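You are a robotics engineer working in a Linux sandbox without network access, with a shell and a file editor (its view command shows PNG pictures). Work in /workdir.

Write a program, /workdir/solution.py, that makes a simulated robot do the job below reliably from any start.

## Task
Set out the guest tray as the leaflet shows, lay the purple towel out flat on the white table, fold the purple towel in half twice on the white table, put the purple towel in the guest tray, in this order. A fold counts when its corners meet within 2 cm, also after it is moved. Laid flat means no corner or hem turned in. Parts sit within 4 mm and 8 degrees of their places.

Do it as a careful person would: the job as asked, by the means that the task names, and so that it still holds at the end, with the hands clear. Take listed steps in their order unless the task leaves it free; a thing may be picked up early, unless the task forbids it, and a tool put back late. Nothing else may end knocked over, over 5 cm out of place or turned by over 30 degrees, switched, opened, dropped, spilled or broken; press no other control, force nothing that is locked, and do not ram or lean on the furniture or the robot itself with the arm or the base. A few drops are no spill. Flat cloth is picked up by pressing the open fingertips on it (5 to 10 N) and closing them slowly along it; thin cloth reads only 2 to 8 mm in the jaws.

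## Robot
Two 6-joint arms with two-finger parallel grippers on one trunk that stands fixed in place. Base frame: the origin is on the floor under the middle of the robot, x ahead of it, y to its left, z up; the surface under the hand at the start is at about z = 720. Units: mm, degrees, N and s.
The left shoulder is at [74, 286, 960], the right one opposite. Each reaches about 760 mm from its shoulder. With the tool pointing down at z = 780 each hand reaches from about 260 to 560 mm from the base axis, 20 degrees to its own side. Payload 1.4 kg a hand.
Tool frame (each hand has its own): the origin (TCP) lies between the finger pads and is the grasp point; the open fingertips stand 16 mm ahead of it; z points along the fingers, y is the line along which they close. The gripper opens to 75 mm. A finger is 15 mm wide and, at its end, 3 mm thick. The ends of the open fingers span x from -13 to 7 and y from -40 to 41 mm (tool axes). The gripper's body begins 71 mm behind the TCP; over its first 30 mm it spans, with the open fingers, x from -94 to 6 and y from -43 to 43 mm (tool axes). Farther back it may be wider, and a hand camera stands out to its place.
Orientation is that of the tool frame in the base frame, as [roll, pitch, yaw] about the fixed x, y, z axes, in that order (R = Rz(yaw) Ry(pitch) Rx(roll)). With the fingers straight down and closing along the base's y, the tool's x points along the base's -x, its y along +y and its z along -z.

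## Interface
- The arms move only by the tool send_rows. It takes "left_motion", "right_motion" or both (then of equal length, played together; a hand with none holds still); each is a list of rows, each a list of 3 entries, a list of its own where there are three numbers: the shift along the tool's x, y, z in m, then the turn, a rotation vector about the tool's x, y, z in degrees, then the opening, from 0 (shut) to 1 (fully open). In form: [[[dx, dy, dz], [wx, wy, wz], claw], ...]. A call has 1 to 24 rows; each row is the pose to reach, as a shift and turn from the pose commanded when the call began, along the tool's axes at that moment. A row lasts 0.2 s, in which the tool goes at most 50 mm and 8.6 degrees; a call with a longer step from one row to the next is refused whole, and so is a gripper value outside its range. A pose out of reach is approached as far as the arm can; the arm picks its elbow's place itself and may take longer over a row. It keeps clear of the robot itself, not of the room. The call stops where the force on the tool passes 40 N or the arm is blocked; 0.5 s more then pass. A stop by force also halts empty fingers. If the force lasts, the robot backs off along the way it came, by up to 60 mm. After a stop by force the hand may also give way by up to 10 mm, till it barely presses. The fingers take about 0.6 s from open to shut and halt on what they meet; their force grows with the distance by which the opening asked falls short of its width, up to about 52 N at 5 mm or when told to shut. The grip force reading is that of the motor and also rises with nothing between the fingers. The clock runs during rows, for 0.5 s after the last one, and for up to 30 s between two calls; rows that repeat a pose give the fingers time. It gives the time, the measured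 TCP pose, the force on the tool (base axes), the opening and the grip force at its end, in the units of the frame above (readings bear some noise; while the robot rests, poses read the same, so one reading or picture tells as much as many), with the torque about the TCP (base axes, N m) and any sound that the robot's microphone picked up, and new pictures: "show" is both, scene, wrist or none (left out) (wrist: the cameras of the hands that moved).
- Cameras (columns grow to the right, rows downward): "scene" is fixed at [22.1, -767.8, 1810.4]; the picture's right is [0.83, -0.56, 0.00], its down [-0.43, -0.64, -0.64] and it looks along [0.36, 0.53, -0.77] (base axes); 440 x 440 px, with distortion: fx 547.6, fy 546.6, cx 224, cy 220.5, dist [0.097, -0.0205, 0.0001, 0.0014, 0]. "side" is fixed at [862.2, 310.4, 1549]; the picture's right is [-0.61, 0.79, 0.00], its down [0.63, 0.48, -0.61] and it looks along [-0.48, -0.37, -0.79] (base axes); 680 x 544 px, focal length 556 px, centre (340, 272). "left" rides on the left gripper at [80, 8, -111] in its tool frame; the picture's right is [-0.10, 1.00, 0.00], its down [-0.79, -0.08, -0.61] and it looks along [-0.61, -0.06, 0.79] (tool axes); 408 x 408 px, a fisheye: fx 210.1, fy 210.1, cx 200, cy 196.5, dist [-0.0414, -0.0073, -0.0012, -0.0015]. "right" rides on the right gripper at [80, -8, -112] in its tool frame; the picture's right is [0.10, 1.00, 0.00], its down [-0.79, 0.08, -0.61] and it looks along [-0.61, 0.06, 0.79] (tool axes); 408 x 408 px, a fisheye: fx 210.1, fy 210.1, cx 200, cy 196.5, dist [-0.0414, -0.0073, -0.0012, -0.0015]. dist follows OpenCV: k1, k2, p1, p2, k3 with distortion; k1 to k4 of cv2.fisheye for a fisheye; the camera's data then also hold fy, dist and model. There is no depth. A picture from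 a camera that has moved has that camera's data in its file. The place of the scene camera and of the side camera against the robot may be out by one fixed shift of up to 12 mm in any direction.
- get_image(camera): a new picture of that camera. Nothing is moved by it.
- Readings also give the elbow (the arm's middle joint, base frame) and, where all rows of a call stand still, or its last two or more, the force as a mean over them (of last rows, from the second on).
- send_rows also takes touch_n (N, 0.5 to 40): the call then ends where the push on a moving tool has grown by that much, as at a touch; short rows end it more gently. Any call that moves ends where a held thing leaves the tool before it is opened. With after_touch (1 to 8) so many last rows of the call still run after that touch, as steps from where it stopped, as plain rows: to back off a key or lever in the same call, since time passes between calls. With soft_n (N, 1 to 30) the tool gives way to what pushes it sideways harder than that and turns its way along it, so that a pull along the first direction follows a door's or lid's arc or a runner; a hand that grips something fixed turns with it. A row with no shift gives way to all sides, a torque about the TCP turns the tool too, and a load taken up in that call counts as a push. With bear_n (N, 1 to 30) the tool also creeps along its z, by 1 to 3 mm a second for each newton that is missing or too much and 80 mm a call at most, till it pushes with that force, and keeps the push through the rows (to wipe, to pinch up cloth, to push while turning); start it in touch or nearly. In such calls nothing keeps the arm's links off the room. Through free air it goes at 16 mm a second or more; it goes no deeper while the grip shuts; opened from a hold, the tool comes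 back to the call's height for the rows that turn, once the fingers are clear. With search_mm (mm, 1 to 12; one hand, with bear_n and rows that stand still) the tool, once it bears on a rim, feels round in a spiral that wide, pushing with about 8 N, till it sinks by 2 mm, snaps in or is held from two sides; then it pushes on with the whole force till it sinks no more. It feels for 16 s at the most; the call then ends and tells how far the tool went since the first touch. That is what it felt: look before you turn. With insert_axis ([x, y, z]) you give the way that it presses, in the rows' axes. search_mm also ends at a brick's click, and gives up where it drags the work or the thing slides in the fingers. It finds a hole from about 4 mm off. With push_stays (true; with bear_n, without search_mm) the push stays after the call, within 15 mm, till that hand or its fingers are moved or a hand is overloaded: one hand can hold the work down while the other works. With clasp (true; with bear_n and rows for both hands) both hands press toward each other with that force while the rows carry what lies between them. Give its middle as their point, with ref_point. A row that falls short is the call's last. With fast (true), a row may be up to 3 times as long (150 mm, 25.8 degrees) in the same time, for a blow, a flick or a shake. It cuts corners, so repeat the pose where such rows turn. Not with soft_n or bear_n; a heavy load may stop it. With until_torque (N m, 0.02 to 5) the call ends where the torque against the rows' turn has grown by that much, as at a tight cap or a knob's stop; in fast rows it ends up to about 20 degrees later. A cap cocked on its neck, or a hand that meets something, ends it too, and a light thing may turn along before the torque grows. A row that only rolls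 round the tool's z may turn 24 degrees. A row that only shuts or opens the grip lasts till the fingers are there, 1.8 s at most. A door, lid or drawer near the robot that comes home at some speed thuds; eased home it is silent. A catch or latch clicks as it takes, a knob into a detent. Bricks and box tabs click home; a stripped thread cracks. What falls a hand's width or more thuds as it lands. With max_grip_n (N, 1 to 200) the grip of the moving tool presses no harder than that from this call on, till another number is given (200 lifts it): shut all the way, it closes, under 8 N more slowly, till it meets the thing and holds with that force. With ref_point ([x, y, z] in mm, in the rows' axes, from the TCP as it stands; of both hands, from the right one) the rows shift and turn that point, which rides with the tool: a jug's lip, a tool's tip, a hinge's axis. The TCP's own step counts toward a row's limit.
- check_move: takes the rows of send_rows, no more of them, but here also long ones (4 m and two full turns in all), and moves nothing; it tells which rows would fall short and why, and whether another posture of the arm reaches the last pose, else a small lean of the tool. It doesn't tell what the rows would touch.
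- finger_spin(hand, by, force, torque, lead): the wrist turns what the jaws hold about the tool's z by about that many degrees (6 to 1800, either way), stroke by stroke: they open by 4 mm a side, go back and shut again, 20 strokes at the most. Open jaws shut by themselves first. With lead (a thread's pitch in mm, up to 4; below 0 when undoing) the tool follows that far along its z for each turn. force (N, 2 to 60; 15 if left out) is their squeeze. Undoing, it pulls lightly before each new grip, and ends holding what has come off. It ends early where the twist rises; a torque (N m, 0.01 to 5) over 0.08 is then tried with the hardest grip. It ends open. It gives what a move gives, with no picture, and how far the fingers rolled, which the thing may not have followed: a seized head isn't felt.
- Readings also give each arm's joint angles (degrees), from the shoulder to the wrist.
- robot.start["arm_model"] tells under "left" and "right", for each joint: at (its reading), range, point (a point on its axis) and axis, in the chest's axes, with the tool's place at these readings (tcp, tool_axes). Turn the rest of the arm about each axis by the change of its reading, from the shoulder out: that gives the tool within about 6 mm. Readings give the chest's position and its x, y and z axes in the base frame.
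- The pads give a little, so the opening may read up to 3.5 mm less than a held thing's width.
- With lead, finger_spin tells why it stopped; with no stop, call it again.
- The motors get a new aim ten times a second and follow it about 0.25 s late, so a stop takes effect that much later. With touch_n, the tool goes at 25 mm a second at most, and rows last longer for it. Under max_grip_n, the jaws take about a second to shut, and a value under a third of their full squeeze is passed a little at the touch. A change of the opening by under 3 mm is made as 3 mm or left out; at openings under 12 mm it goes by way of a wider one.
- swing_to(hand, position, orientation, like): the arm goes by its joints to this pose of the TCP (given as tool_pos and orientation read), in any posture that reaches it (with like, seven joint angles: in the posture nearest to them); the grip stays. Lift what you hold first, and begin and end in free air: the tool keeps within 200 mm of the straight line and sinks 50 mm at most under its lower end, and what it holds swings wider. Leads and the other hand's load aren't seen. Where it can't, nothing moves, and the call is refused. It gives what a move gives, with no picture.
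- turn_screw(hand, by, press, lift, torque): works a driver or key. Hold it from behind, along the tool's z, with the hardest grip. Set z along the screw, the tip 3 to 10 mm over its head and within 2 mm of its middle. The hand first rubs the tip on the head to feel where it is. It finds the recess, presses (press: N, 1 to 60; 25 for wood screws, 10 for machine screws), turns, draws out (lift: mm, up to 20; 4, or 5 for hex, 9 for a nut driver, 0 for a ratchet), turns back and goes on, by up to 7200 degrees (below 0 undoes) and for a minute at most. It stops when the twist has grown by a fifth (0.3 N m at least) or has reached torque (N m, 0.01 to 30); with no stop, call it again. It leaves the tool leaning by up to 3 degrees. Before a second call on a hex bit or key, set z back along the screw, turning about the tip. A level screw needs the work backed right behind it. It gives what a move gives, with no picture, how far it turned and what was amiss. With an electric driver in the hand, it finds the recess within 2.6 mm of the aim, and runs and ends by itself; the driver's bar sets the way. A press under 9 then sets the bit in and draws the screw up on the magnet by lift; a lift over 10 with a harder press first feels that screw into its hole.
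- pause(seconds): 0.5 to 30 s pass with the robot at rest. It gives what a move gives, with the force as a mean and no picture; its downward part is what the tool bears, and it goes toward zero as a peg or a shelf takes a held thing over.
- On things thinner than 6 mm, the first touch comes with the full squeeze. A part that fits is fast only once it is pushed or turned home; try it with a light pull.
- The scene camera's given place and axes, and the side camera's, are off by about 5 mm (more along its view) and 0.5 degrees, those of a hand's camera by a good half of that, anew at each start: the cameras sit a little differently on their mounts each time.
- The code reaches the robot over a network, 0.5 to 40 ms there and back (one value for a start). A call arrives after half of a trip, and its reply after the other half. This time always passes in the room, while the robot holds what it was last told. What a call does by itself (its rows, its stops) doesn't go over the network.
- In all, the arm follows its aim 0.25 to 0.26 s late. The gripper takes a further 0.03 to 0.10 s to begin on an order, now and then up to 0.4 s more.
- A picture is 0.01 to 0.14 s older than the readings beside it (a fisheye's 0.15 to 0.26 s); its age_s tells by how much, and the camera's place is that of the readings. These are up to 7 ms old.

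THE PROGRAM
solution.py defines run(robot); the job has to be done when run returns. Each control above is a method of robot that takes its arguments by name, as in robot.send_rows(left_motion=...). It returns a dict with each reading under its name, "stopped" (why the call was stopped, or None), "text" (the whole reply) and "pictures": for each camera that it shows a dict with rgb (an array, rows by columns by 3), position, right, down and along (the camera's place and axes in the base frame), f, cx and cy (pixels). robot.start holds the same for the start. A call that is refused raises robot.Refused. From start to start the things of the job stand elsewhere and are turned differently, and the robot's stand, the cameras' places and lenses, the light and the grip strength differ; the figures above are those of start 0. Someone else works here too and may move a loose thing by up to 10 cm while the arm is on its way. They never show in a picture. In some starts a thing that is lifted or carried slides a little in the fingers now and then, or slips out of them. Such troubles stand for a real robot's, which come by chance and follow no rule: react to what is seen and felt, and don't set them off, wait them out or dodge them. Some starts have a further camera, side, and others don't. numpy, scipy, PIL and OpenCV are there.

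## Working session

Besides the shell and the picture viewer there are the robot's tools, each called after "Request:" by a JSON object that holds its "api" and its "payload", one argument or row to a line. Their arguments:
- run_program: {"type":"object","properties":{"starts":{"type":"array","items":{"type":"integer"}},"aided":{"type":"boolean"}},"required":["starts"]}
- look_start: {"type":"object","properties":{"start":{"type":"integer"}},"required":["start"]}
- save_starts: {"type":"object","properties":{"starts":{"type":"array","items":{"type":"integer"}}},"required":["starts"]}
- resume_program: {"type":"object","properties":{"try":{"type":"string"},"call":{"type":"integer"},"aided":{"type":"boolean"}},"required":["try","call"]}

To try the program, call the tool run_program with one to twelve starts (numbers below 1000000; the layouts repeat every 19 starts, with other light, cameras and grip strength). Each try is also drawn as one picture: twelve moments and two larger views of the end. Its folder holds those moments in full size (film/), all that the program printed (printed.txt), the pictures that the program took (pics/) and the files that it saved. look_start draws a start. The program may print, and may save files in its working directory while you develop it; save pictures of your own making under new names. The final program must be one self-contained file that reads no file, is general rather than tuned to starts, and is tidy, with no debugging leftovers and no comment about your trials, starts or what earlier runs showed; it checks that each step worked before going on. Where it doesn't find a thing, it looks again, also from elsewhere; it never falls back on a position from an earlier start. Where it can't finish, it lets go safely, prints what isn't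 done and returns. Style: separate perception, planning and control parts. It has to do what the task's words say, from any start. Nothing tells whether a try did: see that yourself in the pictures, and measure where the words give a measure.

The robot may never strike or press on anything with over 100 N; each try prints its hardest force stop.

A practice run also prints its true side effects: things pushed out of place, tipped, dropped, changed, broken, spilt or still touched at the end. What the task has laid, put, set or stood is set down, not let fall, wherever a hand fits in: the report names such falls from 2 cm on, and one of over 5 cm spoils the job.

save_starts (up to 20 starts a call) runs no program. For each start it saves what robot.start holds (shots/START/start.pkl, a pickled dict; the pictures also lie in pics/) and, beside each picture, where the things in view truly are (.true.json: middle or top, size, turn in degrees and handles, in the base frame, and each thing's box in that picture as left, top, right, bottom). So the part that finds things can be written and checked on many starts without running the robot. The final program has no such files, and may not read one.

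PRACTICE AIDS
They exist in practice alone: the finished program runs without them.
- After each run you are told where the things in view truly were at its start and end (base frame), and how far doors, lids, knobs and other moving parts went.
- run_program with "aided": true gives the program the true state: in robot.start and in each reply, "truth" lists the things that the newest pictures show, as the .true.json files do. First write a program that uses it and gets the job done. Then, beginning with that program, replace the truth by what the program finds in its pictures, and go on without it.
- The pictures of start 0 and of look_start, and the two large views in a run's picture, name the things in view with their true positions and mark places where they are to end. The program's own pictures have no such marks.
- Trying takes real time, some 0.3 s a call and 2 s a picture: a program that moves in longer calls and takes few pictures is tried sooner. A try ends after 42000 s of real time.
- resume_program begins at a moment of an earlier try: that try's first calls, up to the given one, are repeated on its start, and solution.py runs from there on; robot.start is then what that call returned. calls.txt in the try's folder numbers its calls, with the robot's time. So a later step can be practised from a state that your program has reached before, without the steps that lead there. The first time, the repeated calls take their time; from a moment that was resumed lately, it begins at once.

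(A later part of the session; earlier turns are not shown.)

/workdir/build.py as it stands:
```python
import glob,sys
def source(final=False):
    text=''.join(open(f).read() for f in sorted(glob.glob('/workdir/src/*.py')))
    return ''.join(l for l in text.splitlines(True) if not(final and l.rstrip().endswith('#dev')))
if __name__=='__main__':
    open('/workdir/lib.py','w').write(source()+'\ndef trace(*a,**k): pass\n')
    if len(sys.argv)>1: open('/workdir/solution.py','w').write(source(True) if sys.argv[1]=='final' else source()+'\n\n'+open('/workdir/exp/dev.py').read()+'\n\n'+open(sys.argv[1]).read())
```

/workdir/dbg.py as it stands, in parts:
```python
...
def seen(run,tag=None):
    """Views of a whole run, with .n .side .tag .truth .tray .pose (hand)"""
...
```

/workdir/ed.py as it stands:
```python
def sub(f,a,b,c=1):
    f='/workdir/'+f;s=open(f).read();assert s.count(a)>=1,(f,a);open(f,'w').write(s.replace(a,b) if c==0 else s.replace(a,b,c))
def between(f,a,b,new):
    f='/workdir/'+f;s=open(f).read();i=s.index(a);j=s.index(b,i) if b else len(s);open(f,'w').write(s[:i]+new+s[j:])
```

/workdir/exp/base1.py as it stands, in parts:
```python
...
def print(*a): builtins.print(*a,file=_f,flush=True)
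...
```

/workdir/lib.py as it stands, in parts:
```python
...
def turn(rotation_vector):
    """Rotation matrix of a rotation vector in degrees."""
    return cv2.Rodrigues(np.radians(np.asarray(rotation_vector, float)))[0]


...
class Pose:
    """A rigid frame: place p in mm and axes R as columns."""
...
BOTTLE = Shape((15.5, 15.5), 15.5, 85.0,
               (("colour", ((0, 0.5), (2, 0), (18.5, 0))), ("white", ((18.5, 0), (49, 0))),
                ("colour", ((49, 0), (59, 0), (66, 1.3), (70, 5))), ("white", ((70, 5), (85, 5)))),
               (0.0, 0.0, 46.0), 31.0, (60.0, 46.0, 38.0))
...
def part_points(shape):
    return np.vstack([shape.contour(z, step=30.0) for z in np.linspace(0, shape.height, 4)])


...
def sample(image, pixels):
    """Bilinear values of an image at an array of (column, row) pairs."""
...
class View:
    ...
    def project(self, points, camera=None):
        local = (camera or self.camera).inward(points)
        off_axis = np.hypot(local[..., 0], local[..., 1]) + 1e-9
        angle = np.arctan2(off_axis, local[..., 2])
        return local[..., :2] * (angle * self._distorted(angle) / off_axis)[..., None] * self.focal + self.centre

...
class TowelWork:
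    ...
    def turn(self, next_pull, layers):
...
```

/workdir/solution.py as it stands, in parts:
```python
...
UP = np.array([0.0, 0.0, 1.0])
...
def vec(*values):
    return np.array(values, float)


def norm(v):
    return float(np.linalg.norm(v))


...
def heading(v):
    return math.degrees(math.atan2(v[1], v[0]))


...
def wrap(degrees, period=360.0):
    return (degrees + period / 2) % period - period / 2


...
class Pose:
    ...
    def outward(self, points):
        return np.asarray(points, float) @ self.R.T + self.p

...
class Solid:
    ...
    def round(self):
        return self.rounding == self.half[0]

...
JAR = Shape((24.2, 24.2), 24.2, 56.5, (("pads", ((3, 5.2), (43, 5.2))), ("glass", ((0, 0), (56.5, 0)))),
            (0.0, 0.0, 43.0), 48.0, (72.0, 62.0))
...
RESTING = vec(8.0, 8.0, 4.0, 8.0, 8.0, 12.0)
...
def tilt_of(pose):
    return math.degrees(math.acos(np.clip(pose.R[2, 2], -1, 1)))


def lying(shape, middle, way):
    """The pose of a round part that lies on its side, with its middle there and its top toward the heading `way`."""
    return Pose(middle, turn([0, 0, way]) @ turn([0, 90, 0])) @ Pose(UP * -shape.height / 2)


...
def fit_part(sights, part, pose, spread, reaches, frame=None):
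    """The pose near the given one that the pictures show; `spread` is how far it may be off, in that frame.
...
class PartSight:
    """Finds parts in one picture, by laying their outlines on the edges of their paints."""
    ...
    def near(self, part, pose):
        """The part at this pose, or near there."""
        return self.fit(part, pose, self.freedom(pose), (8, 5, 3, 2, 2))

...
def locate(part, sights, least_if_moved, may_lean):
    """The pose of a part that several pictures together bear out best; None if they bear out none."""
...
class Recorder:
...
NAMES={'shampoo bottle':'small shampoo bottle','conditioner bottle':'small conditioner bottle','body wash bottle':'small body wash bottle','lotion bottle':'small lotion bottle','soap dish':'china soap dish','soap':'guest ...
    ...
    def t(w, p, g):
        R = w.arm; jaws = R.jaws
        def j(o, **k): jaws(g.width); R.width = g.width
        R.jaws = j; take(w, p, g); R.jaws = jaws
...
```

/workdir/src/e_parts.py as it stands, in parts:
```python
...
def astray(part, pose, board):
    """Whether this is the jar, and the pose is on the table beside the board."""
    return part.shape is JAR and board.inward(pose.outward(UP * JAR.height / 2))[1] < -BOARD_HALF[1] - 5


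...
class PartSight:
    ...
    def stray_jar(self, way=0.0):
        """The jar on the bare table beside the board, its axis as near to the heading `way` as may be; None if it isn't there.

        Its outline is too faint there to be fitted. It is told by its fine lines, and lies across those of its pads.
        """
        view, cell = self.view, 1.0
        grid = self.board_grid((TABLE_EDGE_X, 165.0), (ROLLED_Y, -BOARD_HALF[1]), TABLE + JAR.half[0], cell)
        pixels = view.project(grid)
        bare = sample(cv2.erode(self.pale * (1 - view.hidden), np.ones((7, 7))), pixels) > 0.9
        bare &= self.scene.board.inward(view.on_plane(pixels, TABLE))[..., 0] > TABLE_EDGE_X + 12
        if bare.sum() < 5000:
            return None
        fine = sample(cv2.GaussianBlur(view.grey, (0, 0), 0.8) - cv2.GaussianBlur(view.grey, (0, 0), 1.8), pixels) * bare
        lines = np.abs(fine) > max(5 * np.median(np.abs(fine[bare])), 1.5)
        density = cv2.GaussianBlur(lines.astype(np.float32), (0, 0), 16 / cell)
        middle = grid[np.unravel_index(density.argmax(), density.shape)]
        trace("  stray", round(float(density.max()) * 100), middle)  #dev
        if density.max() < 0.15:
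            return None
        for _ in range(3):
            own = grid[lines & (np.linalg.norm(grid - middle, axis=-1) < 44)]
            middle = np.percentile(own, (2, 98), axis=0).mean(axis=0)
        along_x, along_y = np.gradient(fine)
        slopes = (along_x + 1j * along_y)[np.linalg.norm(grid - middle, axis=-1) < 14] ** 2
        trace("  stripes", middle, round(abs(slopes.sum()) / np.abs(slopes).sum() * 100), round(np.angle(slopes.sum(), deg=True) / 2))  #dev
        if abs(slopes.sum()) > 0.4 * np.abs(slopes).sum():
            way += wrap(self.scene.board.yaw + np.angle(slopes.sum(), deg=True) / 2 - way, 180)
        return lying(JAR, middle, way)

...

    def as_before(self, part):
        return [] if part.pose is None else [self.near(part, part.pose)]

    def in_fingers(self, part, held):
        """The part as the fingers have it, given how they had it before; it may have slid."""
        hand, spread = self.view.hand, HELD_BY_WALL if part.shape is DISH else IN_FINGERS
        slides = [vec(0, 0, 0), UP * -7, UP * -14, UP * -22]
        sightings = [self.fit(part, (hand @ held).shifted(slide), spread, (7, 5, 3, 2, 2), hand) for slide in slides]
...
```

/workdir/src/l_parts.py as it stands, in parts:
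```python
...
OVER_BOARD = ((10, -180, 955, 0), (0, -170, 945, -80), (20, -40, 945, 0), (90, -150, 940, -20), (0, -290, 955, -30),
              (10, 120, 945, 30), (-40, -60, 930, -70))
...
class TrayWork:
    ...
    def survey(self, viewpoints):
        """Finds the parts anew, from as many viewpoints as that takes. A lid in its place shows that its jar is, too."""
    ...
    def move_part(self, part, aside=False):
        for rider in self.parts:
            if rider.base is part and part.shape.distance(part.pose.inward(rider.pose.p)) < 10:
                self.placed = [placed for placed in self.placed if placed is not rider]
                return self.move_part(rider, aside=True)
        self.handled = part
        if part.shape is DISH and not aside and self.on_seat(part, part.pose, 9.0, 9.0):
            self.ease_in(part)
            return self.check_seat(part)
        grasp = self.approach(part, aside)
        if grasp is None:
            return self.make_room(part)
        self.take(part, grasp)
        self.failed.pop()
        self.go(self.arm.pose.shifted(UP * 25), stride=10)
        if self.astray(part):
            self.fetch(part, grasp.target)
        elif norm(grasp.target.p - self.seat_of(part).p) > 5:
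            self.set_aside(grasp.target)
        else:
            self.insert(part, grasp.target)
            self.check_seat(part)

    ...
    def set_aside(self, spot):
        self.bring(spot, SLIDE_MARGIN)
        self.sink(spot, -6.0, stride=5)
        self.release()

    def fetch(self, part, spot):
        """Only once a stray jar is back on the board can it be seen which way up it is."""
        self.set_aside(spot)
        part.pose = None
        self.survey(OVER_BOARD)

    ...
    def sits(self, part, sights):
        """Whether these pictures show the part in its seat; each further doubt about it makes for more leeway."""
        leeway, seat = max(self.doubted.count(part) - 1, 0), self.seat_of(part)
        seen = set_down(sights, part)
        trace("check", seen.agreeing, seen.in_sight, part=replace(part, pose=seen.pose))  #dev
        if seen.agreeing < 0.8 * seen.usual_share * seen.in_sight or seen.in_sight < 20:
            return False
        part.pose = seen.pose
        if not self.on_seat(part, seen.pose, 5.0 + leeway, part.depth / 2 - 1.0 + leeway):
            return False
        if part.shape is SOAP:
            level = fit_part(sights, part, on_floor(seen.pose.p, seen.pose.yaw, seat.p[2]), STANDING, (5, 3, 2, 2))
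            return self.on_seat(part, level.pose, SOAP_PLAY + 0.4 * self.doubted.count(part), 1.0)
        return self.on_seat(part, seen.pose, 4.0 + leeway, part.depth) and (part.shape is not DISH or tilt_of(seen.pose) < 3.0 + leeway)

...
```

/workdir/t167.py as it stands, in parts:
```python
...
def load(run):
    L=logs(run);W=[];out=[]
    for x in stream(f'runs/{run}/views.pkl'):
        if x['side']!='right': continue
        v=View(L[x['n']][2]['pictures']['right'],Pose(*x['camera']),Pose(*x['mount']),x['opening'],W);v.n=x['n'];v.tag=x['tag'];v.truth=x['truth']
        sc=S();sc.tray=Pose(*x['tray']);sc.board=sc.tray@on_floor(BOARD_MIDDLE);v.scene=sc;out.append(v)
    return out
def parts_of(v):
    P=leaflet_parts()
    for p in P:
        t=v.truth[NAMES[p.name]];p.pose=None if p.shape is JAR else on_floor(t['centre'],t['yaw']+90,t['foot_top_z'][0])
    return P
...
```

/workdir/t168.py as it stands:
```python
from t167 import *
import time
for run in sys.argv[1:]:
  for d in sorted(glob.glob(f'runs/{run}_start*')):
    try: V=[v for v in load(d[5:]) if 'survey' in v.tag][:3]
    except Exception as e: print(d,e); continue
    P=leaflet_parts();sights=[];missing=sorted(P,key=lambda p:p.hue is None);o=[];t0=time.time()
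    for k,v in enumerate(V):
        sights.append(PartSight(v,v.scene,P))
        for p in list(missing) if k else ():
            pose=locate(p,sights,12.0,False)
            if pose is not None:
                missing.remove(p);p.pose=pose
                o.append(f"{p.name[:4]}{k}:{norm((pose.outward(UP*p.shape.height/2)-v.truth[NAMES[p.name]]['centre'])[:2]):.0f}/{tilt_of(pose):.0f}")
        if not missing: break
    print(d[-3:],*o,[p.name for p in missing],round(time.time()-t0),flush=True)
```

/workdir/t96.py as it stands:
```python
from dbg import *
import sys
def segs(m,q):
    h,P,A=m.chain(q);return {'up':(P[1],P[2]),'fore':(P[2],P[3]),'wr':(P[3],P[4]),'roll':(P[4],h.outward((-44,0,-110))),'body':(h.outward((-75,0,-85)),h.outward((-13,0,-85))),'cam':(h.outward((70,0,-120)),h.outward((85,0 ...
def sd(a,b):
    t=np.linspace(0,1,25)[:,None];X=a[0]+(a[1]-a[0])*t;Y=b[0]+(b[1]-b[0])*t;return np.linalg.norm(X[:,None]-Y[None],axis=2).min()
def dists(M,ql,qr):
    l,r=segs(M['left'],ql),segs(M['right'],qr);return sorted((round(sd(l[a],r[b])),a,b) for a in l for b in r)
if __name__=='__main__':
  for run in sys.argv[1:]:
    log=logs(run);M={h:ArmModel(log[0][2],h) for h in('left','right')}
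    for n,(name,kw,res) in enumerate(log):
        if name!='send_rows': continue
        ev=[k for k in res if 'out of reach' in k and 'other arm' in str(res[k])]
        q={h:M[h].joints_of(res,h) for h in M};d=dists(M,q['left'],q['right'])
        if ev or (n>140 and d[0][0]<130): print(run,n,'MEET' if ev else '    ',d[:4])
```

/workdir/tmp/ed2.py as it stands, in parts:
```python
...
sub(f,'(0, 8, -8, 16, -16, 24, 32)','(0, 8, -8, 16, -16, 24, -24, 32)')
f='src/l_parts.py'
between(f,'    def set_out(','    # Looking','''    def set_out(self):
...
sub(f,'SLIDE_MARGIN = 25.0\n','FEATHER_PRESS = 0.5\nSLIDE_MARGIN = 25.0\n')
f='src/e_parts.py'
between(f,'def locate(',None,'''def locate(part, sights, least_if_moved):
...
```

Request:
{"api": "run_program", "payload": {
  "starts": [380,381,382,384,385,387],
  "aided": true
}}

```text
start 380: the program ran to its end; ended at 171 s after 98 calls; force stops 0; side effects: none; picture: runs/057_start380/film.png
truly, at the start (base frame, mm): small shampoo bottle middle [465.0, -385.0, 770.0], turned -83.0 degrees; small conditioner bottle middle [530.0, -315.0, 770.0], turned -84.0 degrees; small body wash bottle middle [530.0, -385.0, 770.0], turned -97.0 degrees; small lotion bottle middle [465.0, -315.0, 770.0], turned -97.0 degrees; china soap dish middle [375.0, -323.0, 736.0], turned -88.0 degrees; guest soap middle [290.0, -395.0, 739.0], turned -92.0 degrees; cotton pad jar middle [387.0, -403.0, 756.0], turned -90.0 degrees; wooden jar lid middle [278.0, -320.0, 737.0], turned -88.0 degrees; purple towel middle [584.0, 277.0, 733.0], its own corners [[713.0, 147.0, 727.0], [669.0, 414.0, 723.0], [427.0, 391.0, 725.0], [495.0, 143.0, 723.0]], 53% lying open; white table top [615.0, -260.0, 720.0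], turned -90.0 degrees; guest tray top [405.0, -55.0, 734.0], turned -90.0 degrees; bamboo guest tray middle [405.0, -112.0, 741.0], turned -90.0 degrees; green work board middle [395.0, -190.0, 724.0], turned -90.0 degrees
truly, at the end (base frame, mm): small shampoo bottle middle [465.0, -385.0, 770.0], turned -83.0 degrees; small conditioner bottle middle [530.0, -315.0, 770.0], turned -84.0 degrees; small body wash bottle middle [530.0, -385.0, 770.0], turned -97.0 degrees; small lotion bottle middle [465.0, -315.0, 770.0], turned -97.0 degrees; china soap dish middle [375.0, -323.0, 736.0], turned -88.0 degrees; guest soap middle [290.0, -395.0, 739.0], turned -92.0 degrees; cotton pad jar middle [468.0, -227.0, 762.0], turned 176.0 degrees; wooden jar lid middle [278.0, -320.0, 737.0], turned -88.0 degrees; purple towel middle [584.0, 277.0, 733.0], its own corners [[713.0, 147.0, 727.0], [669.0, 414.0, 723.0], [427.0, 391.0, 725.0], [495.0, 143.0, 723.0]], 53% lying open; white table top [615.0, -260.0, 720.0], turned -90.0 degrees; guest tray top [405.0, -55.0, 734.0], turned -90.0 degrees; green work board middle [395.0, -190.0, 724.0], turned -90.0 degrees; bamboo guest tray middle [405.0, -112.0, 741.0], turned -90.0 degrees; guest tray leaflet middle [755.0, -262.0, 853.0], turned -97.0 degrees

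start 381: the program ran to its end; ended at 293 s after 133 calls; force stops 0; side effects: none; picture: runs/057_start381/film.png
truly, at the start (base frame, mm): small shampoo bottle middle [420.0, -409.0, 770.0], turned 45.0 degrees; small conditioner bottle middle [495.0, -301.0, 770.0], turned 177.0 degrees; small body wash bottle middle [480.0, -385.0, 770.0], turned -97.0 degrees; small lotion bottle middle [396.0, -299.0, 770.0], turned -4.0 degrees; china soap dish middle [325.0, -323.0, 736.0], turned -88.0 degrees; guest soap middle [240.0, -395.0, 739.0], turned -92.0 degrees; cotton pad jar middle [337.0, -403.0, 756.0], turned -90.0 degrees; wooden jar lid middle [228.0, -320.0, 737.0], turned -88.0 degrees; purple towel middle [547.0, 276.0, 733.0], its own corners [[581.0, 96.0, 727.0], [695.0, 342.0, 723.0], [482.0, 459.0, 725.0], [399.0, 215.0, 723.0]], 54% lying open; white table top [565.0, -260.0, 720.0], turned -90.0 degrees; guest tray top [355.0, -55.0, 734.0], turned -90.0 degrees; bamboo guest tray middle [355.0, -112.0, 741.0], turned -90.0 degrees; green work board middle [345.0, -190.0, 724.0], turned -90.0 degrees; guest tray leaflet middle [648.0, -135.0, 853.0], turned -89.0 degrees
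truly, at the end (base frame, mm): small shampoo bottle middle [420.0, -409.0, 770.0], turned 45.0 degrees; small conditioner bottle middle [495.0, -301.0, 770.0], turned 177.0 degrees; small body wash bottle middle [480.0, -385.0, 770.0], turned -97.0 degrees; small lotion bottle middle [396.0, -299.0, 770.0], turned -5.0 degrees; china soap dish middle [325.0, -323.0, 736.0], turned -88.0 degrees; guest soap middle [240.0, -395.0, 739.0], turned -92.0 degrees; cotton pad jar middle [419.0, -226.0, 762.0], turned 164.0 degrees; wooden jar lid middle [228.0, -320.0, 737.0], turned -88.0 degrees; purple towel middle [547.0, 276.0, 733.0], its own corners [[581.0, 96.0, 727.0], [695.0, 342.0, 723.0], [482.0, 459.0, 725.0], [399.0, 215.0, 723.0]], 54% lying open; white table top [565.0, -260.0, 720.0], turned -90.0 degrees; guest tray top [355.0, -55.0, 734.0], turned -90.0 degrees; green work board middle [345.0, -190.0, 724.0], turned -90.0 degrees; bamboo guest tray middle [355.0, -112.0, 741.0], turned -90.0 degrees; guest tray leaflet middle [648.0, -135.0, 853.0], turned -89.0 degrees
Trying again: the jar isn't in the fingers.

start 382: the program ran to its end; ended at 409 s after 274 calls; force stops 0; side effects: none; picture: runs/057_start382/film.png
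truly, at the start (base frame, mm): small shampoo bottle middle [415.0, -435.0, 770.0], turned -83.0 degrees; small conditioner bottle middle [488.0, -356.0, 770.0], turned -94.0 degrees; small body wash bottle middle [480.0, -435.0, 770.0], turned -97.0 degrees; small lotion bottle middle [415.0, -365.0, 770.0], turned -97.0 degrees; china soap dish middle [325.0, -373.0, 736.0], turned -88.0 degrees; guest soap middle [240.0, -445.0, 739.0], turned -92.0 degrees; cotton pad jar middle [354.0, -460.0, 756.0], turned -68.0 degrees; wooden jar lid middle [228.0, -370.0, 737.0], turned -88.0 degrees; purple towel middle [569.0, 234.0, 733.0], its own corners [[618.0, 57.0, 727.0], [711.0, 312.0, 723.0], [489.0, 411.0, 725.0], [426.0, 160.0, 723.0]], 54% lying open; white table top [565.0, -310.0, 720.0], turned -90.0 degrees; guest tray top [355.0, -105.0, 734.0], turned -90.0 degrees; bamboo guest tray middle [355.0, -162.0, 741.0], turned -90.0 degrees; green work board middle [345.0, -240.0, 724.0], turned -90.0 degrees
truly, at the end (base frame, mm): small shampoo bottle middle [415.0, -435.0, 770.0], turned -83.0 degrees; small conditioner bottle middle [488.0, -356.0, 770.0], turned -94.0 degrees; small body wash bottle middle [480.0, -435.0, 770.0], turned -97.0 degrees; small lotion bottle middle [415.0, -365.0, 770.0], turned -97.0 degrees; china soap dish middle [325.0, -373.0, 736.0], turned -88.0 degrees; guest soap middle [240.0, -445.0, 739.0], turned -92.0 degrees; cotton pad jar middle [418.0, -289.0, 762.0], turned -163.0 degrees; wooden jar lid middle [228.0, -370.0, 737.0], turned -88.0 degrees; purple towel middle [569.0, 234.0, 733.0], its own corners [[618.0, 57.0, 727.0], [711.0, 312.0, 723.0], [489.0, 411.0, 725.0], [426.0, 160.0, 723.0]], 54%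 lying open; white table top [565.0, -310.0, 720.0], turned -90.0 degrees; guest tray top [352.0, -120.0, 734.0], turned -90.0 degrees; green work board middle [345.0, -241.0, 724.0], turned -90.0 degrees; bamboo guest tray middle [352.0, -177.0, 741.0], turned -90.0 degrees; guest tray leaflet middle [666.0, -341.0, 853.0], turned -91.0 degrees
Trying again: the jar doesn't go into its place.

start 384: the program ran to its end; ended at 275 s after 132 calls; force stops 0; side effects: none; picture: runs/057_start384/film.png
truly, at the start (base frame, mm): small shampoo bottle middle [416.0, -413.0, 770.0], turned -79.0 degrees; small conditioner bottle middle [493.0, -369.0, 770.0], turned -118.0 degrees; small body wash bottle middle [480.0, -435.0, 770.0], turned -97.0 degrees; small lotion bottle middle [415.0, -365.0, 770.0], turned -97.0 degrees; china soap dish middle [325.0, -373.0, 736.0], turned -88.0 degrees; guest soap middle [240.0, -445.0, 739.0], turned -92.0 degrees; cotton pad jar middle [337.0, -453.0, 756.0], turned -90.0 degrees; wooden jar lid middle [228.0, -370.0, 737.0], turned -88.0 degrees; purple towel middle [539.0, 226.0, 733.0], its own corners [[567.0, 45.0, 727.0], [689.0, 288.0, 723.0], [479.0, 411.0, 725.0], [389.0, 170.0, 723.0]], 54% lying open; white table top [565.0, -310.0, 720.0], turned -90.0 degrees; guest tray top [355.0, -105.0, 734.0], turned -90.0 degrees; bamboo guest tray middle [355.0, -162.0, 741.0], turned -90.0 degrees; green work board middle [345.0, -240.0, 724.0], turned -90.0 degrees
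truly, at the end (base frame, mm): small shampoo bottle middle [416.0, -413.0, 770.0], turned -79.0 degrees; small conditioner bottle middle [493.0, -369.0, 770.0], turned -118.0 degrees; small body wash bottle middle [480.0, -435.0, 770.0], turned -97.0 degrees; small lotion bottle middle [415.0, -365.0, 770.0], turned -97.0 degrees; china soap dish middle [325.0, -373.0, 736.0], turned -88.0 degrees; guest soap middle [240.0, -443.0, 739.0], turned -91.0 degrees; cotton pad jar middle [419.0, -277.0, 762.0], turned 178.0 degrees; wooden jar lid middle [228.0, -370.0, 737.0], turned -88.0 degrees; purple towel middle [539.0, 226.0, 733.0], its own corners [[567.0, 45.0, 727.0], [689.0, 288.0, 723.0], [479.0, 411.0, 725.0], [389.0, 170.0, 723.0]], 54% lying open; white table top [565.0, -310.0, 720.0], turned -90.0 degrees; guest tray top [355.0, -105.0, 734.0], turned -90.0 degrees; green work board middle [345.0, -240.0, 724.0], turned -90.0 degrees; bamboo guest tray middle [355.0, -162.0, 741.0], turned -90.0 degrees; guest tray leaflet middle [692.0, -210.0, 853.0], turned -85.0 degrees

start 385: the program ran to its end; ended at 316 s after 149 calls; force stops 0; side effects: none; picture: runs/057_start385/film.png
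truly, at the start (base frame, mm): small shampoo bottle middle [412.0, -472.0, 770.0], turned -106.0 degrees; small conditioner bottle middle [480.0, -415.0, 770.0], turned -84.0 degrees; small body wash bottle middle [480.0, -485.0, 770.0], turned -97.0 degrees; small lotion bottle middle [415.0, -415.0, 770.0], turned -97.0 degrees; china soap dish middle [325.0, -423.0, 736.0], turned -88.0 degrees; guest soap middle [240.0, -495.0, 739.0], turned -92.0 degrees; cotton pad jar middle [337.0, -503.0, 756.0], turned -90.0 degrees; wooden jar lid middle [228.0, -420.0, 737.0], turned -88.0 degrees; purple towel middle [529.0, 171.0, 733.0], its own corners [[549.0, -11.0, 727.0], [681.0, 226.0, 723.0], [477.0, 359.0, 725.0], [376.0, 121.0, 723.0]], 54% lying open; white table top [565.0, -360.0, 720.0], turned -90.0 degrees; guest tray top [355.0, -155.0, 734.0], turned -90.0 degrees; bamboo guest tray middle [355.0, -212.0, 741.0], turned -90.0 degrees; green work board middle [345.0, -290.0, 724.0], turned -90.0 degrees
truly, at the end (base frame, mm): small shampoo bottle middle [412.0, -472.0, 770.0], turned -106.0 degrees; small conditioner bottle middle [480.0, -415.0, 770.0], turned -84.0 degrees; small body wash bottle middle [480.0, -485.0, 770.0], turned -97.0 degrees; small lotion bottle middle [420.0, -417.0, 770.0], turned -93.0 degrees; china soap dish middle [325.0, -422.0, 736.0], turned -89.0 degrees; guest soap middle [240.0, -495.0, 739.0], turned -92.0 degrees; cotton pad jar middle [415.0, -312.0, 766.0], turned -46.0 degrees; wooden jar lid middle [228.0, -420.0, 737.0], turned -88.0 degrees; purple towel middle [529.0, 171.0, 733.0], its own corners [[549.0, -11.0, 727.0], [681.0, 226.0, 723.0], [477.0, 359.0, 725.0], [376.0, 121.0, 723.0]],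 54% lying open; white table top [565.0, -360.0, 720.0], turned -90.0 degrees; guest tray top [355.0, -155.0, 734.0], turned -90.0 degrees; green work board middle [345.0, -290.0, 724.0], turned -90.0 degrees; bamboo guest tray middle [355.0, -212.0, 741.0], turned -90.0 degrees; guest tray leaflet middle [673.0, -268.0, 853.0], turned -99.0 degrees
Trying again: the jar isn't in the fingers.

start 387: the program ran to its end; ended at 283 s after 152 calls; force stops 0; side effects: none; picture: runs/057_start387/film.png
truly, at the start (base frame, mm): small shampoo bottle middle [402.0, -365.0, 770.0], turned -173.0 degrees; small conditioner bottle middle [480.0, -265.0, 770.0], turned -84.0 degrees; small body wash bottle middle [480.0, -335.0, 770.0], turned -97.0 degrees; small lotion bottle middle [415.0, -265.0, 770.0], turned -97.0 degrees; china soap dish middle [325.0, -273.0, 736.0], turned -88.0 degrees; guest soap middle [240.0, -345.0, 739.0], turned -92.0 degrees; cotton pad jar middle [337.0, -353.0, 756.0], turned -90.0 degrees; wooden jar lid middle [228.0, -270.0, 737.0], turned -88.0 degrees; purple towel middle [464.0, 329.0, 733.0], its own corners [[498.0, 149.0, 727.0], [612.0, 396.0, 723.0], [398.0, 512.0, 725.0], [316.0, 268.0, 723.0]], 54% lying open; white table top [565.0, -210.0, 720.0], turned -90.0 degrees; guest tray top [355.0, -5.0, 734.0], turned -90.0 degrees; bamboo guest tray middle [355.0, -62.0, 741.0], turned -90.0 degrees; green work board middle [345.0, -140.0, 724.0], turned -90.0 degrees
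truly, at the end (base frame, mm): small shampoo bottle middle [388.0, 7.0, 776.0], turned -111.0 degrees; small conditioner bottle middle [480.0, -265.0, 770.0], turned -84.0 degrees; small body wash bottle middle [415.0, -445.0, 763.0], turned 17.0 degrees; small lotion bottle middle [415.0, -265.0, 770.0], turned -97.0 degrees; china soap dish middle [325.0, -273.0, 736.0], turned -88.0 degrees; guest soap middle [240.0, -345.0, 739.0], turned -92.0 degrees; cotton pad jar middle [315.0, -25.0, 758.0], turned 24.0 degrees; wooden jar lid middle [228.0, -270.0, 737.0], turned -88.0 degrees; purple towel middle [464.0, 329.0, 733.0], its own corners [[498.0, 149.0, 727.0], [612.0, 396.0, 723.0], [398.0, 512.0, 725.0], [316.0, 268.0, 723.0]], 54% lying open; white table top [565.0, -210.0, 720.0], turned -90.0 degrees; guest tray top [355.0, -5.0, 734.0], turned -90.0 degrees; green work board middle [345.0, -140.0, 724.0], turned -90.0 degrees; bamboo guest tray middle [355.0, -62.0, 741.0], turned -90.0 degrees; guest tray leaflet middle [671.0, -221.0, 853.0], turned -104.0 degrees
Trying again: the fingers have no room at the jar.
Trying again: the jar isn't where it was.
```

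```bash
cd /workdir; for s in 381 385 387; do echo "=== $s"; grep -E "FORCED|SURVEY|PLACED|TROUBLE|STOPPED|plan|shut|stripes|open|check" runs/057_start$s/out.txt | cut -c1-170; done
```

```text
=== 381
#22 t=38 w=141 SURVEY jar [ 324. -406.  756.] tilt 0 yaw -90 est ('[-1,0,0]', 0, 107)
#31 t=55 w=194 shut 46.8 [-8,22,-2] | err [-3,0,0] seat [-80,-178,-6] tilt 1
#37 t=66 w=234 open 60.8 | err [-10,-6,-2] seat [-71,-264,-24] tilt 90
#38 t=68 w=238 FORCED jar lie [  -8.7 -305.6  744.2] 112
#42 t=77 w=262   stripes [324,-497,744] 17 -81
#42 t=77 w=263 SURVEY jar [ 332. -494.  744.] tilt 89 yaw 23 est ('[-8,-3,0]', 90, 0)
#44 t=77 w=275 plan jar hand 0 0 72.0 to [368,-18,758] 90 0
#46 t=85 w=286   stripes [336,-496,744] 65 -64
#48 t=85 w=291 plan jar hand -64 0 72.0 to [368,-18,758] 90 0
#50 t=90 w=299   stripes [332,-497,744] 40 -63
#52 t=93 w=306   stripes [332,-500,744] 79 -66
#57 t=102 w=326 shut 45.9 [17,-3,12] | err [0,-5,0] seat [-75,-266,-24] tilt 90
#64 t=116 w=374 open 59.4 | err [4,-3,-2] seat [-32,188,-9] tilt 89
#69 t=128 w=407   stripes [435,-451,744] 14 54
#69 t=128 w=411 SURVEY jar [374. -41. 758.] tilt 89 yaw 18 est ('[-2,-10,12]', 41, -142)
#71 t=128 w=459 plan jar hand 38 41 72.0 to [406,-229,734] 0 0
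#79 t=160 w=517 TROUBLE the jar isn't in the fingers
#85 t=171 w=551   stripes [435,-451,744] 16 31
#87 t=181 w=581   stripes [443,-460,744] 19 75
#87 t=181 w=581   stripes [435,-451,744] 16 31
#89 t=192 w=622   stripes [425,-444,744] 7 63
#89 t=192 w=622   stripes [443,-460,744] 19 75
#89 t=192 w=622   stripes [435,-451,744] 16 31
#91 t=202 w=655   stripes [425,-444,744] 7 63
#91 t=202 w=655   stripes [443,-460,744] 19 75
#93 t=213 w=694   stripes [425,-444,744] 7 63
#93 t=213 w=702 SURVEY jar [384. -12. 758.] tilt 89 yaw 12 est ('[0,2,3]', 82, 105)
#95 t=213 w=759 plan jar hand -75 9 72.0 to [399,-27,758] 90 0
#103 t=245 w=816 shut 45.9 [-4,-23,12] | err [3,1,1] seat [-25,217,-10] tilt 89
#109 t=256 w=868 open 60.8 | err [-3,5,0] seat [-27,178,-10] tilt 90
#112 t=258 w=886 plan jar hand 39 45 72.0 to [406,-229,734] 0 0
#120 t=274 w=937 shut 46.5 [19,-9,-3] | err [1,0,1] seat [-27,178,-10] tilt 90
#131 t=291 w=1020 open 61.3 | err [-2,0,2] seat [0,0,0] tilt 0
#133 t=293 w=1028 check 103 158 | err [1,-1,1] seat [0,0,0] tilt 0
#133 t=293 w=1028 PLACED jar [ 406. -229.  762.] tilt 0 yaw 164 est ('[1,-1,1]', 3, 66)
=== 385
#22 t=38 w=145 SURVEY jar [ 338. -502.  756.] tilt 0 yaw -90 est ('[-2,0,0]', 0, 172)
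#49 t=93 w=315 shut 47.2 [55,26,-18] | err [3,-1,0] seat [-84,-176,-6] tilt 1
#56 t=109 w=370 open 62.0 | err [1,8,-7] seat [-158,-354,-16] tilt 89
#57 t=111 w=374 FORCED jar lie [ -83.4 -382.2  744.2] 98
#61 t=120 w=398   stripes [257,-685,744] 29 -22
#61 t=120 w=398 SURVEY jar [ 259. -679.  744.] tilt 89 yaw 9 est ('[-3,-6,0]', 90, 0)
#63 t=120 w=404 plan jar hand 0 0 72.0 to [389,-113,758] 90 0
#65 t=128 w=417   stripes [257,-683,744] 80 -83
#67 t=128 w=427 plan jar hand -83 0 72.0 to [389,-113,758] 90 0
#69 t=135 w=438   stripes [256,-680,744] 12 20
#71 t=136 w=445   stripes [258,-682,744] 57 -82
#77 t=146 w=472 shut 45.6 [-31,14,14] | err [-2,-2,1] seat [-160,-354,-19] tilt 89
#84 t=159 w=528 open 59.7 | err [1,0,-7] seat [-31,183,-6] tilt 89
#89 t=170 w=568 SURVEY jar [ 389. -142.  758.] tilt 89 yaw 8 est ('[-3,-10,11]', 30, -132)
#91 t=170 w=588 plan jar hand 36 30 72.0 to [420,-325,734] 0 0
#101 t=196 w=654 TROUBLE the jar isn't in the fingers
#115 t=254 w=867 SURVEY jar [ 410. -119.  757.] tilt 90 yaw -1 est ('[2,2,5]', 78, 89)
#117 t=254 w=907 plan jar hand 88 18 72.0 to [420,-325,734] 0 0
#126 t=280 w=953 shut 46.4 [5,28,43] | err [3,3,2] seat [-14,205,-6] tilt 90
#147 t=314 w=1140 open 60.1 | err [3,-16,-6] seat [-4,14,-3] tilt 68
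#149 t=316 w=1147 check 72 269 | err [7,-15,-1] seat [-4,14,-3] tilt 67
#149 t=316 w=1147 PLACED jar [ 416. -311.  766.] tilt 67 yaw -46 est ('[7,-15,-1]', 5, -91)
=== 387
#22 t=37 w=135 SURVEY jar [ 338. -353.  756.] tilt 0 yaw -90 est ('[-1,-1,0]', 0, 113)
#34 t=56 w=202 shut 46.2 [-2,6,2] | err [-2,-1,0] seat [-81,-177,-6] tilt 0
#41 t=67 w=257 open 60.2 | err [-4,4,-3] seat [-118,-366,-19] tilt 89
#42 t=69 w=261 FORCED jar lie [ -49.6 -397.7  744.2] 164
#46 t=78 w=285   stripes [298,-548,744] 10 12
#46 t=78 w=285 SURVEY jar [ 302. -542.  744.] tilt 89 yaw 71 est ('[-5,-6,0]', 90, 0)
#48 t=78 w=293 plan jar hand 0 0 72.0 to [380,34,758] 90 0
#50 t=86 w=304   stripes [299,-542,744] 66 -22
#52 t=86 w=309 plan jar hand -22 0 72.0 to [380,34,758] 90 0
#54 t=89 w=315   stripes [479,-396,744] 44 -46
#54 t=89 w=316 plan doubtful jar 0
#55 t=89 w=332 plan body wash bottle hand -75 0 60.0 to [311,-444,720] 0 0
#56 t=89 w=341 plan body wash bottle hand -75 0 60.0 to [311,-444,720] 0 0
#65 t=113 w=377 shut 29.6 [-9,-8,23] | err [0,2,-1] seat [156,-212,-6] tilt 0
#71 t=123 w=413 open 44.6 | err [-4,1,-6] seat [-11,-320,-14] tilt 0
#72 t=125 w=418 plan doubtful jar 0
#73 t=125 w=434 plan shampoo bottle hand -16 8 60.0 to [391,8,734] 0 0
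#74 t=125 w=453 plan shampoo bottle hand -16 8 60.0 to [391,8,734] 0 0
#84 t=150 w=496 shut 29.6 [-23,0,14] | err [0,-1,-1] seat [-49,-242,-6] tilt 0
#90 t=162 w=542 open 44.4 | err [1,0,-5] seat [-63,130,0] tilt 0
#91 t=164 w=548 plan doubtful jar 0
#91 t=164 w=548 TROUBLE the fingers have no room at the jar
#97 t=175 w=586   stripes [301,-529,744] 31 -37
#97 t=175 w=586 SURVEY jar [ 302. -542.  744.] tilt 89 yaw 71 est ('[-1,13,0]', 90, 0)
#99 t=175 w=593 plan jar hand 0 0 72.0 to [309,-2,758] 90 0
#101 t=182 w=607   stripes [300,-543,744] 72 -21
#103 t=182 w=612 plan jar hand -21 0 72.0 to [309,-2,758] 90 0
#105 t=186 w=619   stripes [300,-543,744] 77 -20
#107 t=188 w=627   stripes [305,-543,744] 77 -18
#111 t=196 w=651 shut 46.0 [9,-8,15] | err [2,-1,1] seat [-117,-366,-20] tilt 90
#118 t=209 w=719 open 60.8 | err [0,-4,-7] seat [-104,151,-5] tilt 89
#123 t=219 w=759   stripes [309,-502,744] 26 31
#123 t=219 w=759 SURVEY jar [316. -25. 758.] tilt 89 yaw 24 est ('[-8,-477,-14]', 90, 0)
#123 t=219 w=760 plan doubtful jar 0
#124 t=219 w=798 plan body wash bottle hand -82 2 60.0 to [416,-444,720] 0 0
#125 t=219 w=815 plan body wash bottle hand -82 2 60.0 to [416,-444,720] 0 0
#134 t=250 w=858 shut 29.2 [0,-3,26] | err [0,-1,-1] seat [-12,-322,-14] tilt 0
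#140 t=259 w=901 open 43.2 | err [0,1,-4] seat [92,-322,-14] tilt 0
#143 t=261 w=912 plan jar hand 0 0 72.0 to [309,-2,758] 90 0
#145 t=266 w=923 TROUBLE the jar isn't where it was
#151 t=277 w=966   stripes [452,-477,744] 15 53
#151 t=277 w=966 SURVEY jar [316. -25. 758.] tilt 89 yaw 24 est ('[136,-453,-14]', 90, 0)
#152 t=283 w=980 STOPPED these aren't in their places: jar, shampoo bottle, conditioner bottle, body wash bottle, lotion bottle, soap dish, soap, lid
```

```bash
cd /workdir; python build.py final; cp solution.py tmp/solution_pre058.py
python - <<'EOF'
import glob,re
sh=[]
for d in sorted(glob.glob('runs/05[12347]_start*')):
    L=open(d+'/out.txt').read().split('\n');cur=None
    for l in L:
        m=re.search(r'plan (\w+)',l)
        if m and m[1]!='doubtful': cur=m[1]
        m=re.search(r'check (\d+) (\d+).*seat (\S+) tilt (\d+)',l)
        if m and cur=='jar': sh.append((round(int(m[1])/max(int(m[2]),1),2),int(m[2]),m[3],int(m[4]),d[-3:]))
print(len(sh));print(sorted(sh)[:14])
EOF
cat > t169.py <<'EOF'
from t167 import *
for s in (381,382,384,385,387):
    txt=open(f'runs/057_start{s}/out.txt').read()
    opens=[int(x) for x in re.findall(r'#(\d+) .* open ',txt)]
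    A=load(f'057_start{s}')
    V=[v for v in A if 'survey' in v.tag and v.truth[NAMES['jar']]['tilt']>80 and v.truth[NAMES['jar']]['centre'][2]>752]
    if not V: print(s,'none');continue
    V=V[:2];t=V[0].truth[NAMES['jar']];P=parts_of(V[0]);jar=P[6];S_=[PartSight(v,v.scene,P) for v in V];o=[]
    for way in (90,270):
        pose=lying(JAR,vec(*t['centre'])+vec(3,-3,0),t['yaw']+way+5)
        f=[x.near(jar,pose) for x in S_];g=max((fit_part(S_,jar,x.pose,RESTING,(5,3,2,2)) for x in f),key=lambda g:g.merit)
        o.append((way,[(round(x.merit),x.sure) for x in f],round(g.merit),round(tilt_of(g.pose)),round(norm(g.pose.outward(UP*28.25)-t['centre']))))
    jar.pose=None;p=locate(jar,S_,12.0,True)
    print(s,[v.n for v in V],o,'locate',p and (round(tilt_of(p)),round(wrap(heading(p.R[:,2])-t['yaw'])),round(fit_part(S_,jar,p,RESTING,(2,2)).merit)),flush=True)
EOF
timeout 200 python t169.py | grep -v '^ '
```

```text
56
[(0.27, 269, '[-4,14,-3]', 67, '385'), (0.52, 241, '[0,-1,0]', 0, '384'), (0.55, 374, '[0,-1,0]', 0, '384'), (0.58, 189, '[-1,0,0]', 0, '254'), (0.58, 192, '[-1,0,0]', 0, '218'), (0.59, 176, '[-1,0,0]', 0, '220'), (0.6, 168, '[-1,1,0]', 0, '214'), (0.6, 179, '[-1,0,0]', 0, '245'), (0.6, 186, '[0,-1,0]', 0, '192'), (0.61, 173, '[-1,0,0]', 0, '221'), (0.61, 184, '[-1,1,0]', 0, '222'), (0.62, 172, '[-1,1,0]', 0, '223'), (0.62, 177, '[-1,0,0]', 0, '191'), (0.62, 181, '[-1,0,0]', 0, '226')]
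381 [67, 69] [(90, [(10, True), (0, False)], 19, 83, 5), (270, [(7, True), (0, False)], 12, 91, 3)] locate (110, 78, 23)
382 [70, 72] [(90, [(20, True), (0, False)], 22, 92, 6), (270, [(3, True), (0, False)], 12, 96, 3)] locate (78, 100, 21)
384 [73, 75] [(90, [(21, True), (0, False)], 22, 95, 3), (270, [(17, True), (0, False)], 17, 78, 5)] locate (70, 89, 19)
385 [87, 89] [(90, [(20, True), (0, False)], 22, 90, 2), (270, [(10, True), (0, False)], 12, 91, 9)] locate (30, -142, 23)
387 [121, 123] [(90, [(16, True), (0, False)], 14, 84, 2), (270, [(7, True), (0, False)], 6, 87, 2)] locate (90, -24, -39)
```

```bash
cd /workdir; python - <<'EOF'
from ed import *
sub('src/e_parts.py',"""        bare = sample(cv2.erode(self.pale * (1 - view.hidden), np.ones((7, 7))), pixels) > 0.9
""","""        table = (self.pale * (1 - view.hidden)).astype(np.float32)
        for other in [other for other in self.parts if other.pose and other.shape is not JAR]:
            cv2.fillConvexPoly(table, cv2.convexHull(view.project(other.pose.outward(part_points(other.shape))).astype(np.int32)), 0)
        bare = sample(cv2.erode(table, np.ones((7, 7))), pixels) > 0.9
""")
sub('src/e_parts.py',"""    def as_before(self, part):
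        return [] if part.pose is None else [self.near(part, part.pose)]
""","""    def as_before(self, part):
        \"\"\"Sightings of the part where it was; the two ends of a lying jar may have been mixed up.\"\"\"
        poses = [] if part.pose is None else [part.pose]
        if poses and part.shape is JAR and tilt_of(part.pose) > 60:
            poses.append(part.pose @ Pose(UP * JAR.height, turn([0, 180, 0])))
        return [self.near(part, pose) for pose in poses]
""")
sub('src/l_parts.py',"""        if self.astray(part):
            self.fetch(part, grasp.target)
        elif""","""        if self.astray(part):
            self.fetch(grasp.target)
        elif""")
sub('src/l_parts.py',"""    def fetch(self, part, spot):""","""    def fetch(self, spot):""")
sub('src/l_parts.py',"""        self.set_aside(spot)
        part.pose = None
        self.survey(OVER_BOARD)""","""        self.set_aside(spot)
        self.survey(OVER_BOARD)""")
sub('src/l_parts.py',"""        if seen.agreeing < 0.8 * seen.usual_share * seen.in_sight or seen.in_sight < 20:""",
"""        if seen.agreeing < (0.3 if part.shape is BOTTLE else 0.4) * seen.in_sight or seen.in_sight < 20:""")
EOF
python build.py exp/whole.py
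cat > t170.py <<'EOF'
from t167 import *
for s in (381,382,384,385,387):
    A=load(f'057_start{s}')
    V=[v for v in A if 'survey' in v.tag and v.truth[NAMES['jar']]['tilt']>80 and v.truth[NAMES['jar']]['centre'][2]>752][:2]
    t=V[0].truth[NAMES['jar']];P=parts_of(V[0]);jar=P[6];S_=[PartSight(v,v.scene,P) for v in V];o=[]
    for way in (90,270):
        jar.pose=lying(JAR,vec(*t['centre'])+vec(3,-3,0),t['yaw']+way+5);p=locate(jar,S_,12.0,True)
        o.append(p and (round(tilt_of(p)),round(wrap(heading(p.R[:,2])-t['yaw'])),round(norm(p.outward(UP*28.25)-t['centre']))))
    W=[v for v in A if v.truth[NAMES['jar']]['centre'][2]<750 and ('survey' in v.tag or 'watch' in v.tag)][:9];e=[]
    for v in W:
        p=PartSight(v,v.scene,parts_of(v)).stray_jar();e.append(None if p is None else round(norm((p.outward(UP*28.25)-v.truth[NAMES['jar']]['centre'])[:2])))
    print(s,o,e,flush=True)
EOF
timeout 150 python t170.py | grep -v '^ ' & timeout 100 python t168.py 054 | grep -v '^ ' | cut -c1-150; wait
```

```text
381 [(83, 103, 5), (91, -104, 3)] [5, 9, 5, 4, 6]
382 [(92, 88, 6), (90, 90, 6)] [3, 2, 4, 5, 6]
384 [(95, 93, 3), (97, 96, 3)] [3, 4, 2, 2, 3]
385 [(92, 88, 2), (92, 90, 2)] [3, 5, 4, 4, 3]
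387 [(28, -154, 14), (28, -154, 14)] [6, 9, 4, 229, 22, 25, 7, 14, 5]
247 sham1:1/0 cond1:1/0 body1:2/2 loti1:0/0 soap1:1/0 lid1:1/0 soap1:1/5 jar1:1/0 [] 12
248 sham1:1/0 cond1:1/0 body1:1/0 loti1:0/0 soap1:1/0 lid1:1/0 soap1:1/0 jar1:1/0 [] 4
249 sham1:1/0 cond1:1/0 body1:1/0 loti1:1/0 soap1:2/0 lid1:1/0 soap1:1/0 jar1:0/0 [] 4
250 sham1:1/0 cond1:1/0 body1:2/0 loti1:1/0 soap1:2/0 lid1:1/0 soap1:1/0 jar1:1/0 [] 4
251 sham1:1/0 cond1:1/0 body1:1/0 loti1:1/0 soap1:1/0 lid1:1/0 soap1:1/0 jar1:1/0 [] 4
254 sham1:1/0 cond1:1/0 body1:1/0 loti1:0/0 soap1:1/0 lid1:1/0 soap1:1/0 jar1:1/0 [] 4
255 sham1:1/0 cond1:1/0 body1:2/0 loti1:1/0 soap1:2/0 lid1:1/0 soap1:1/0 jar1:1/0 [] 5
257 sham1:1/0 cond1:1/0 body1:1/0 loti1:0/0 soap1:2/0 lid1:1/0 soap1:1/0 jar1:1/0 [] 4
259 sham1:1/0 cond1:1/0 body1:1/0 loti1:1/0 soap1:1/0 lid1:1/0 soap1:1/0 jar1:1/0 [] 4
260 sham1:1/0 cond1:1/0 body1:1/0 loti1:1/0 soap1:1/0 lid1:1/0 soap1:1/0 jar1:1/0 [] 4
261 sham1:1/0 cond1:1/0 body1:1/0 loti1:1/0 soap1:1/0 lid1:1/0 soap1:1/0 jar1:1/0 [] 4
263 sham1:1/0 cond1:1/0 body1:1/0 loti1:1/0 soap1:2/0 lid1:1/0 soap1:1/0 jar1:1/0 [] 4
```

```bash
cd /workdir; python dry.py 0 3 | grep -E "=====|CRASH|TROUBLE|STOPPED|DONE|Trace|Error" | head; python build.py final; python -c "import solution; print('ok')"; grep -nE "trace\(|#dev|truth|open\(|pickle" solution.py | head; wc -l solution.py; diff <(cat tmp/solution_055.py) solution.py | grep -c '^[<>]'; cp solution.py tmp/solution_058.py
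```

```text
===== 0
#380 t=477 w=59 DONE
===== 3
#377 t=479 w=59 DONE
ok
349:    edges_at(values) gives (trace, normals, in_sight, rate): trace(values) are the outline's pixels, and
357:        pixels = trace(values)
364:        slopes = np.stack([np.sum((trace(values + 0.1 * axis) - pixels) * normals, axis=1) / 0.1
2720 solution.py
128
```

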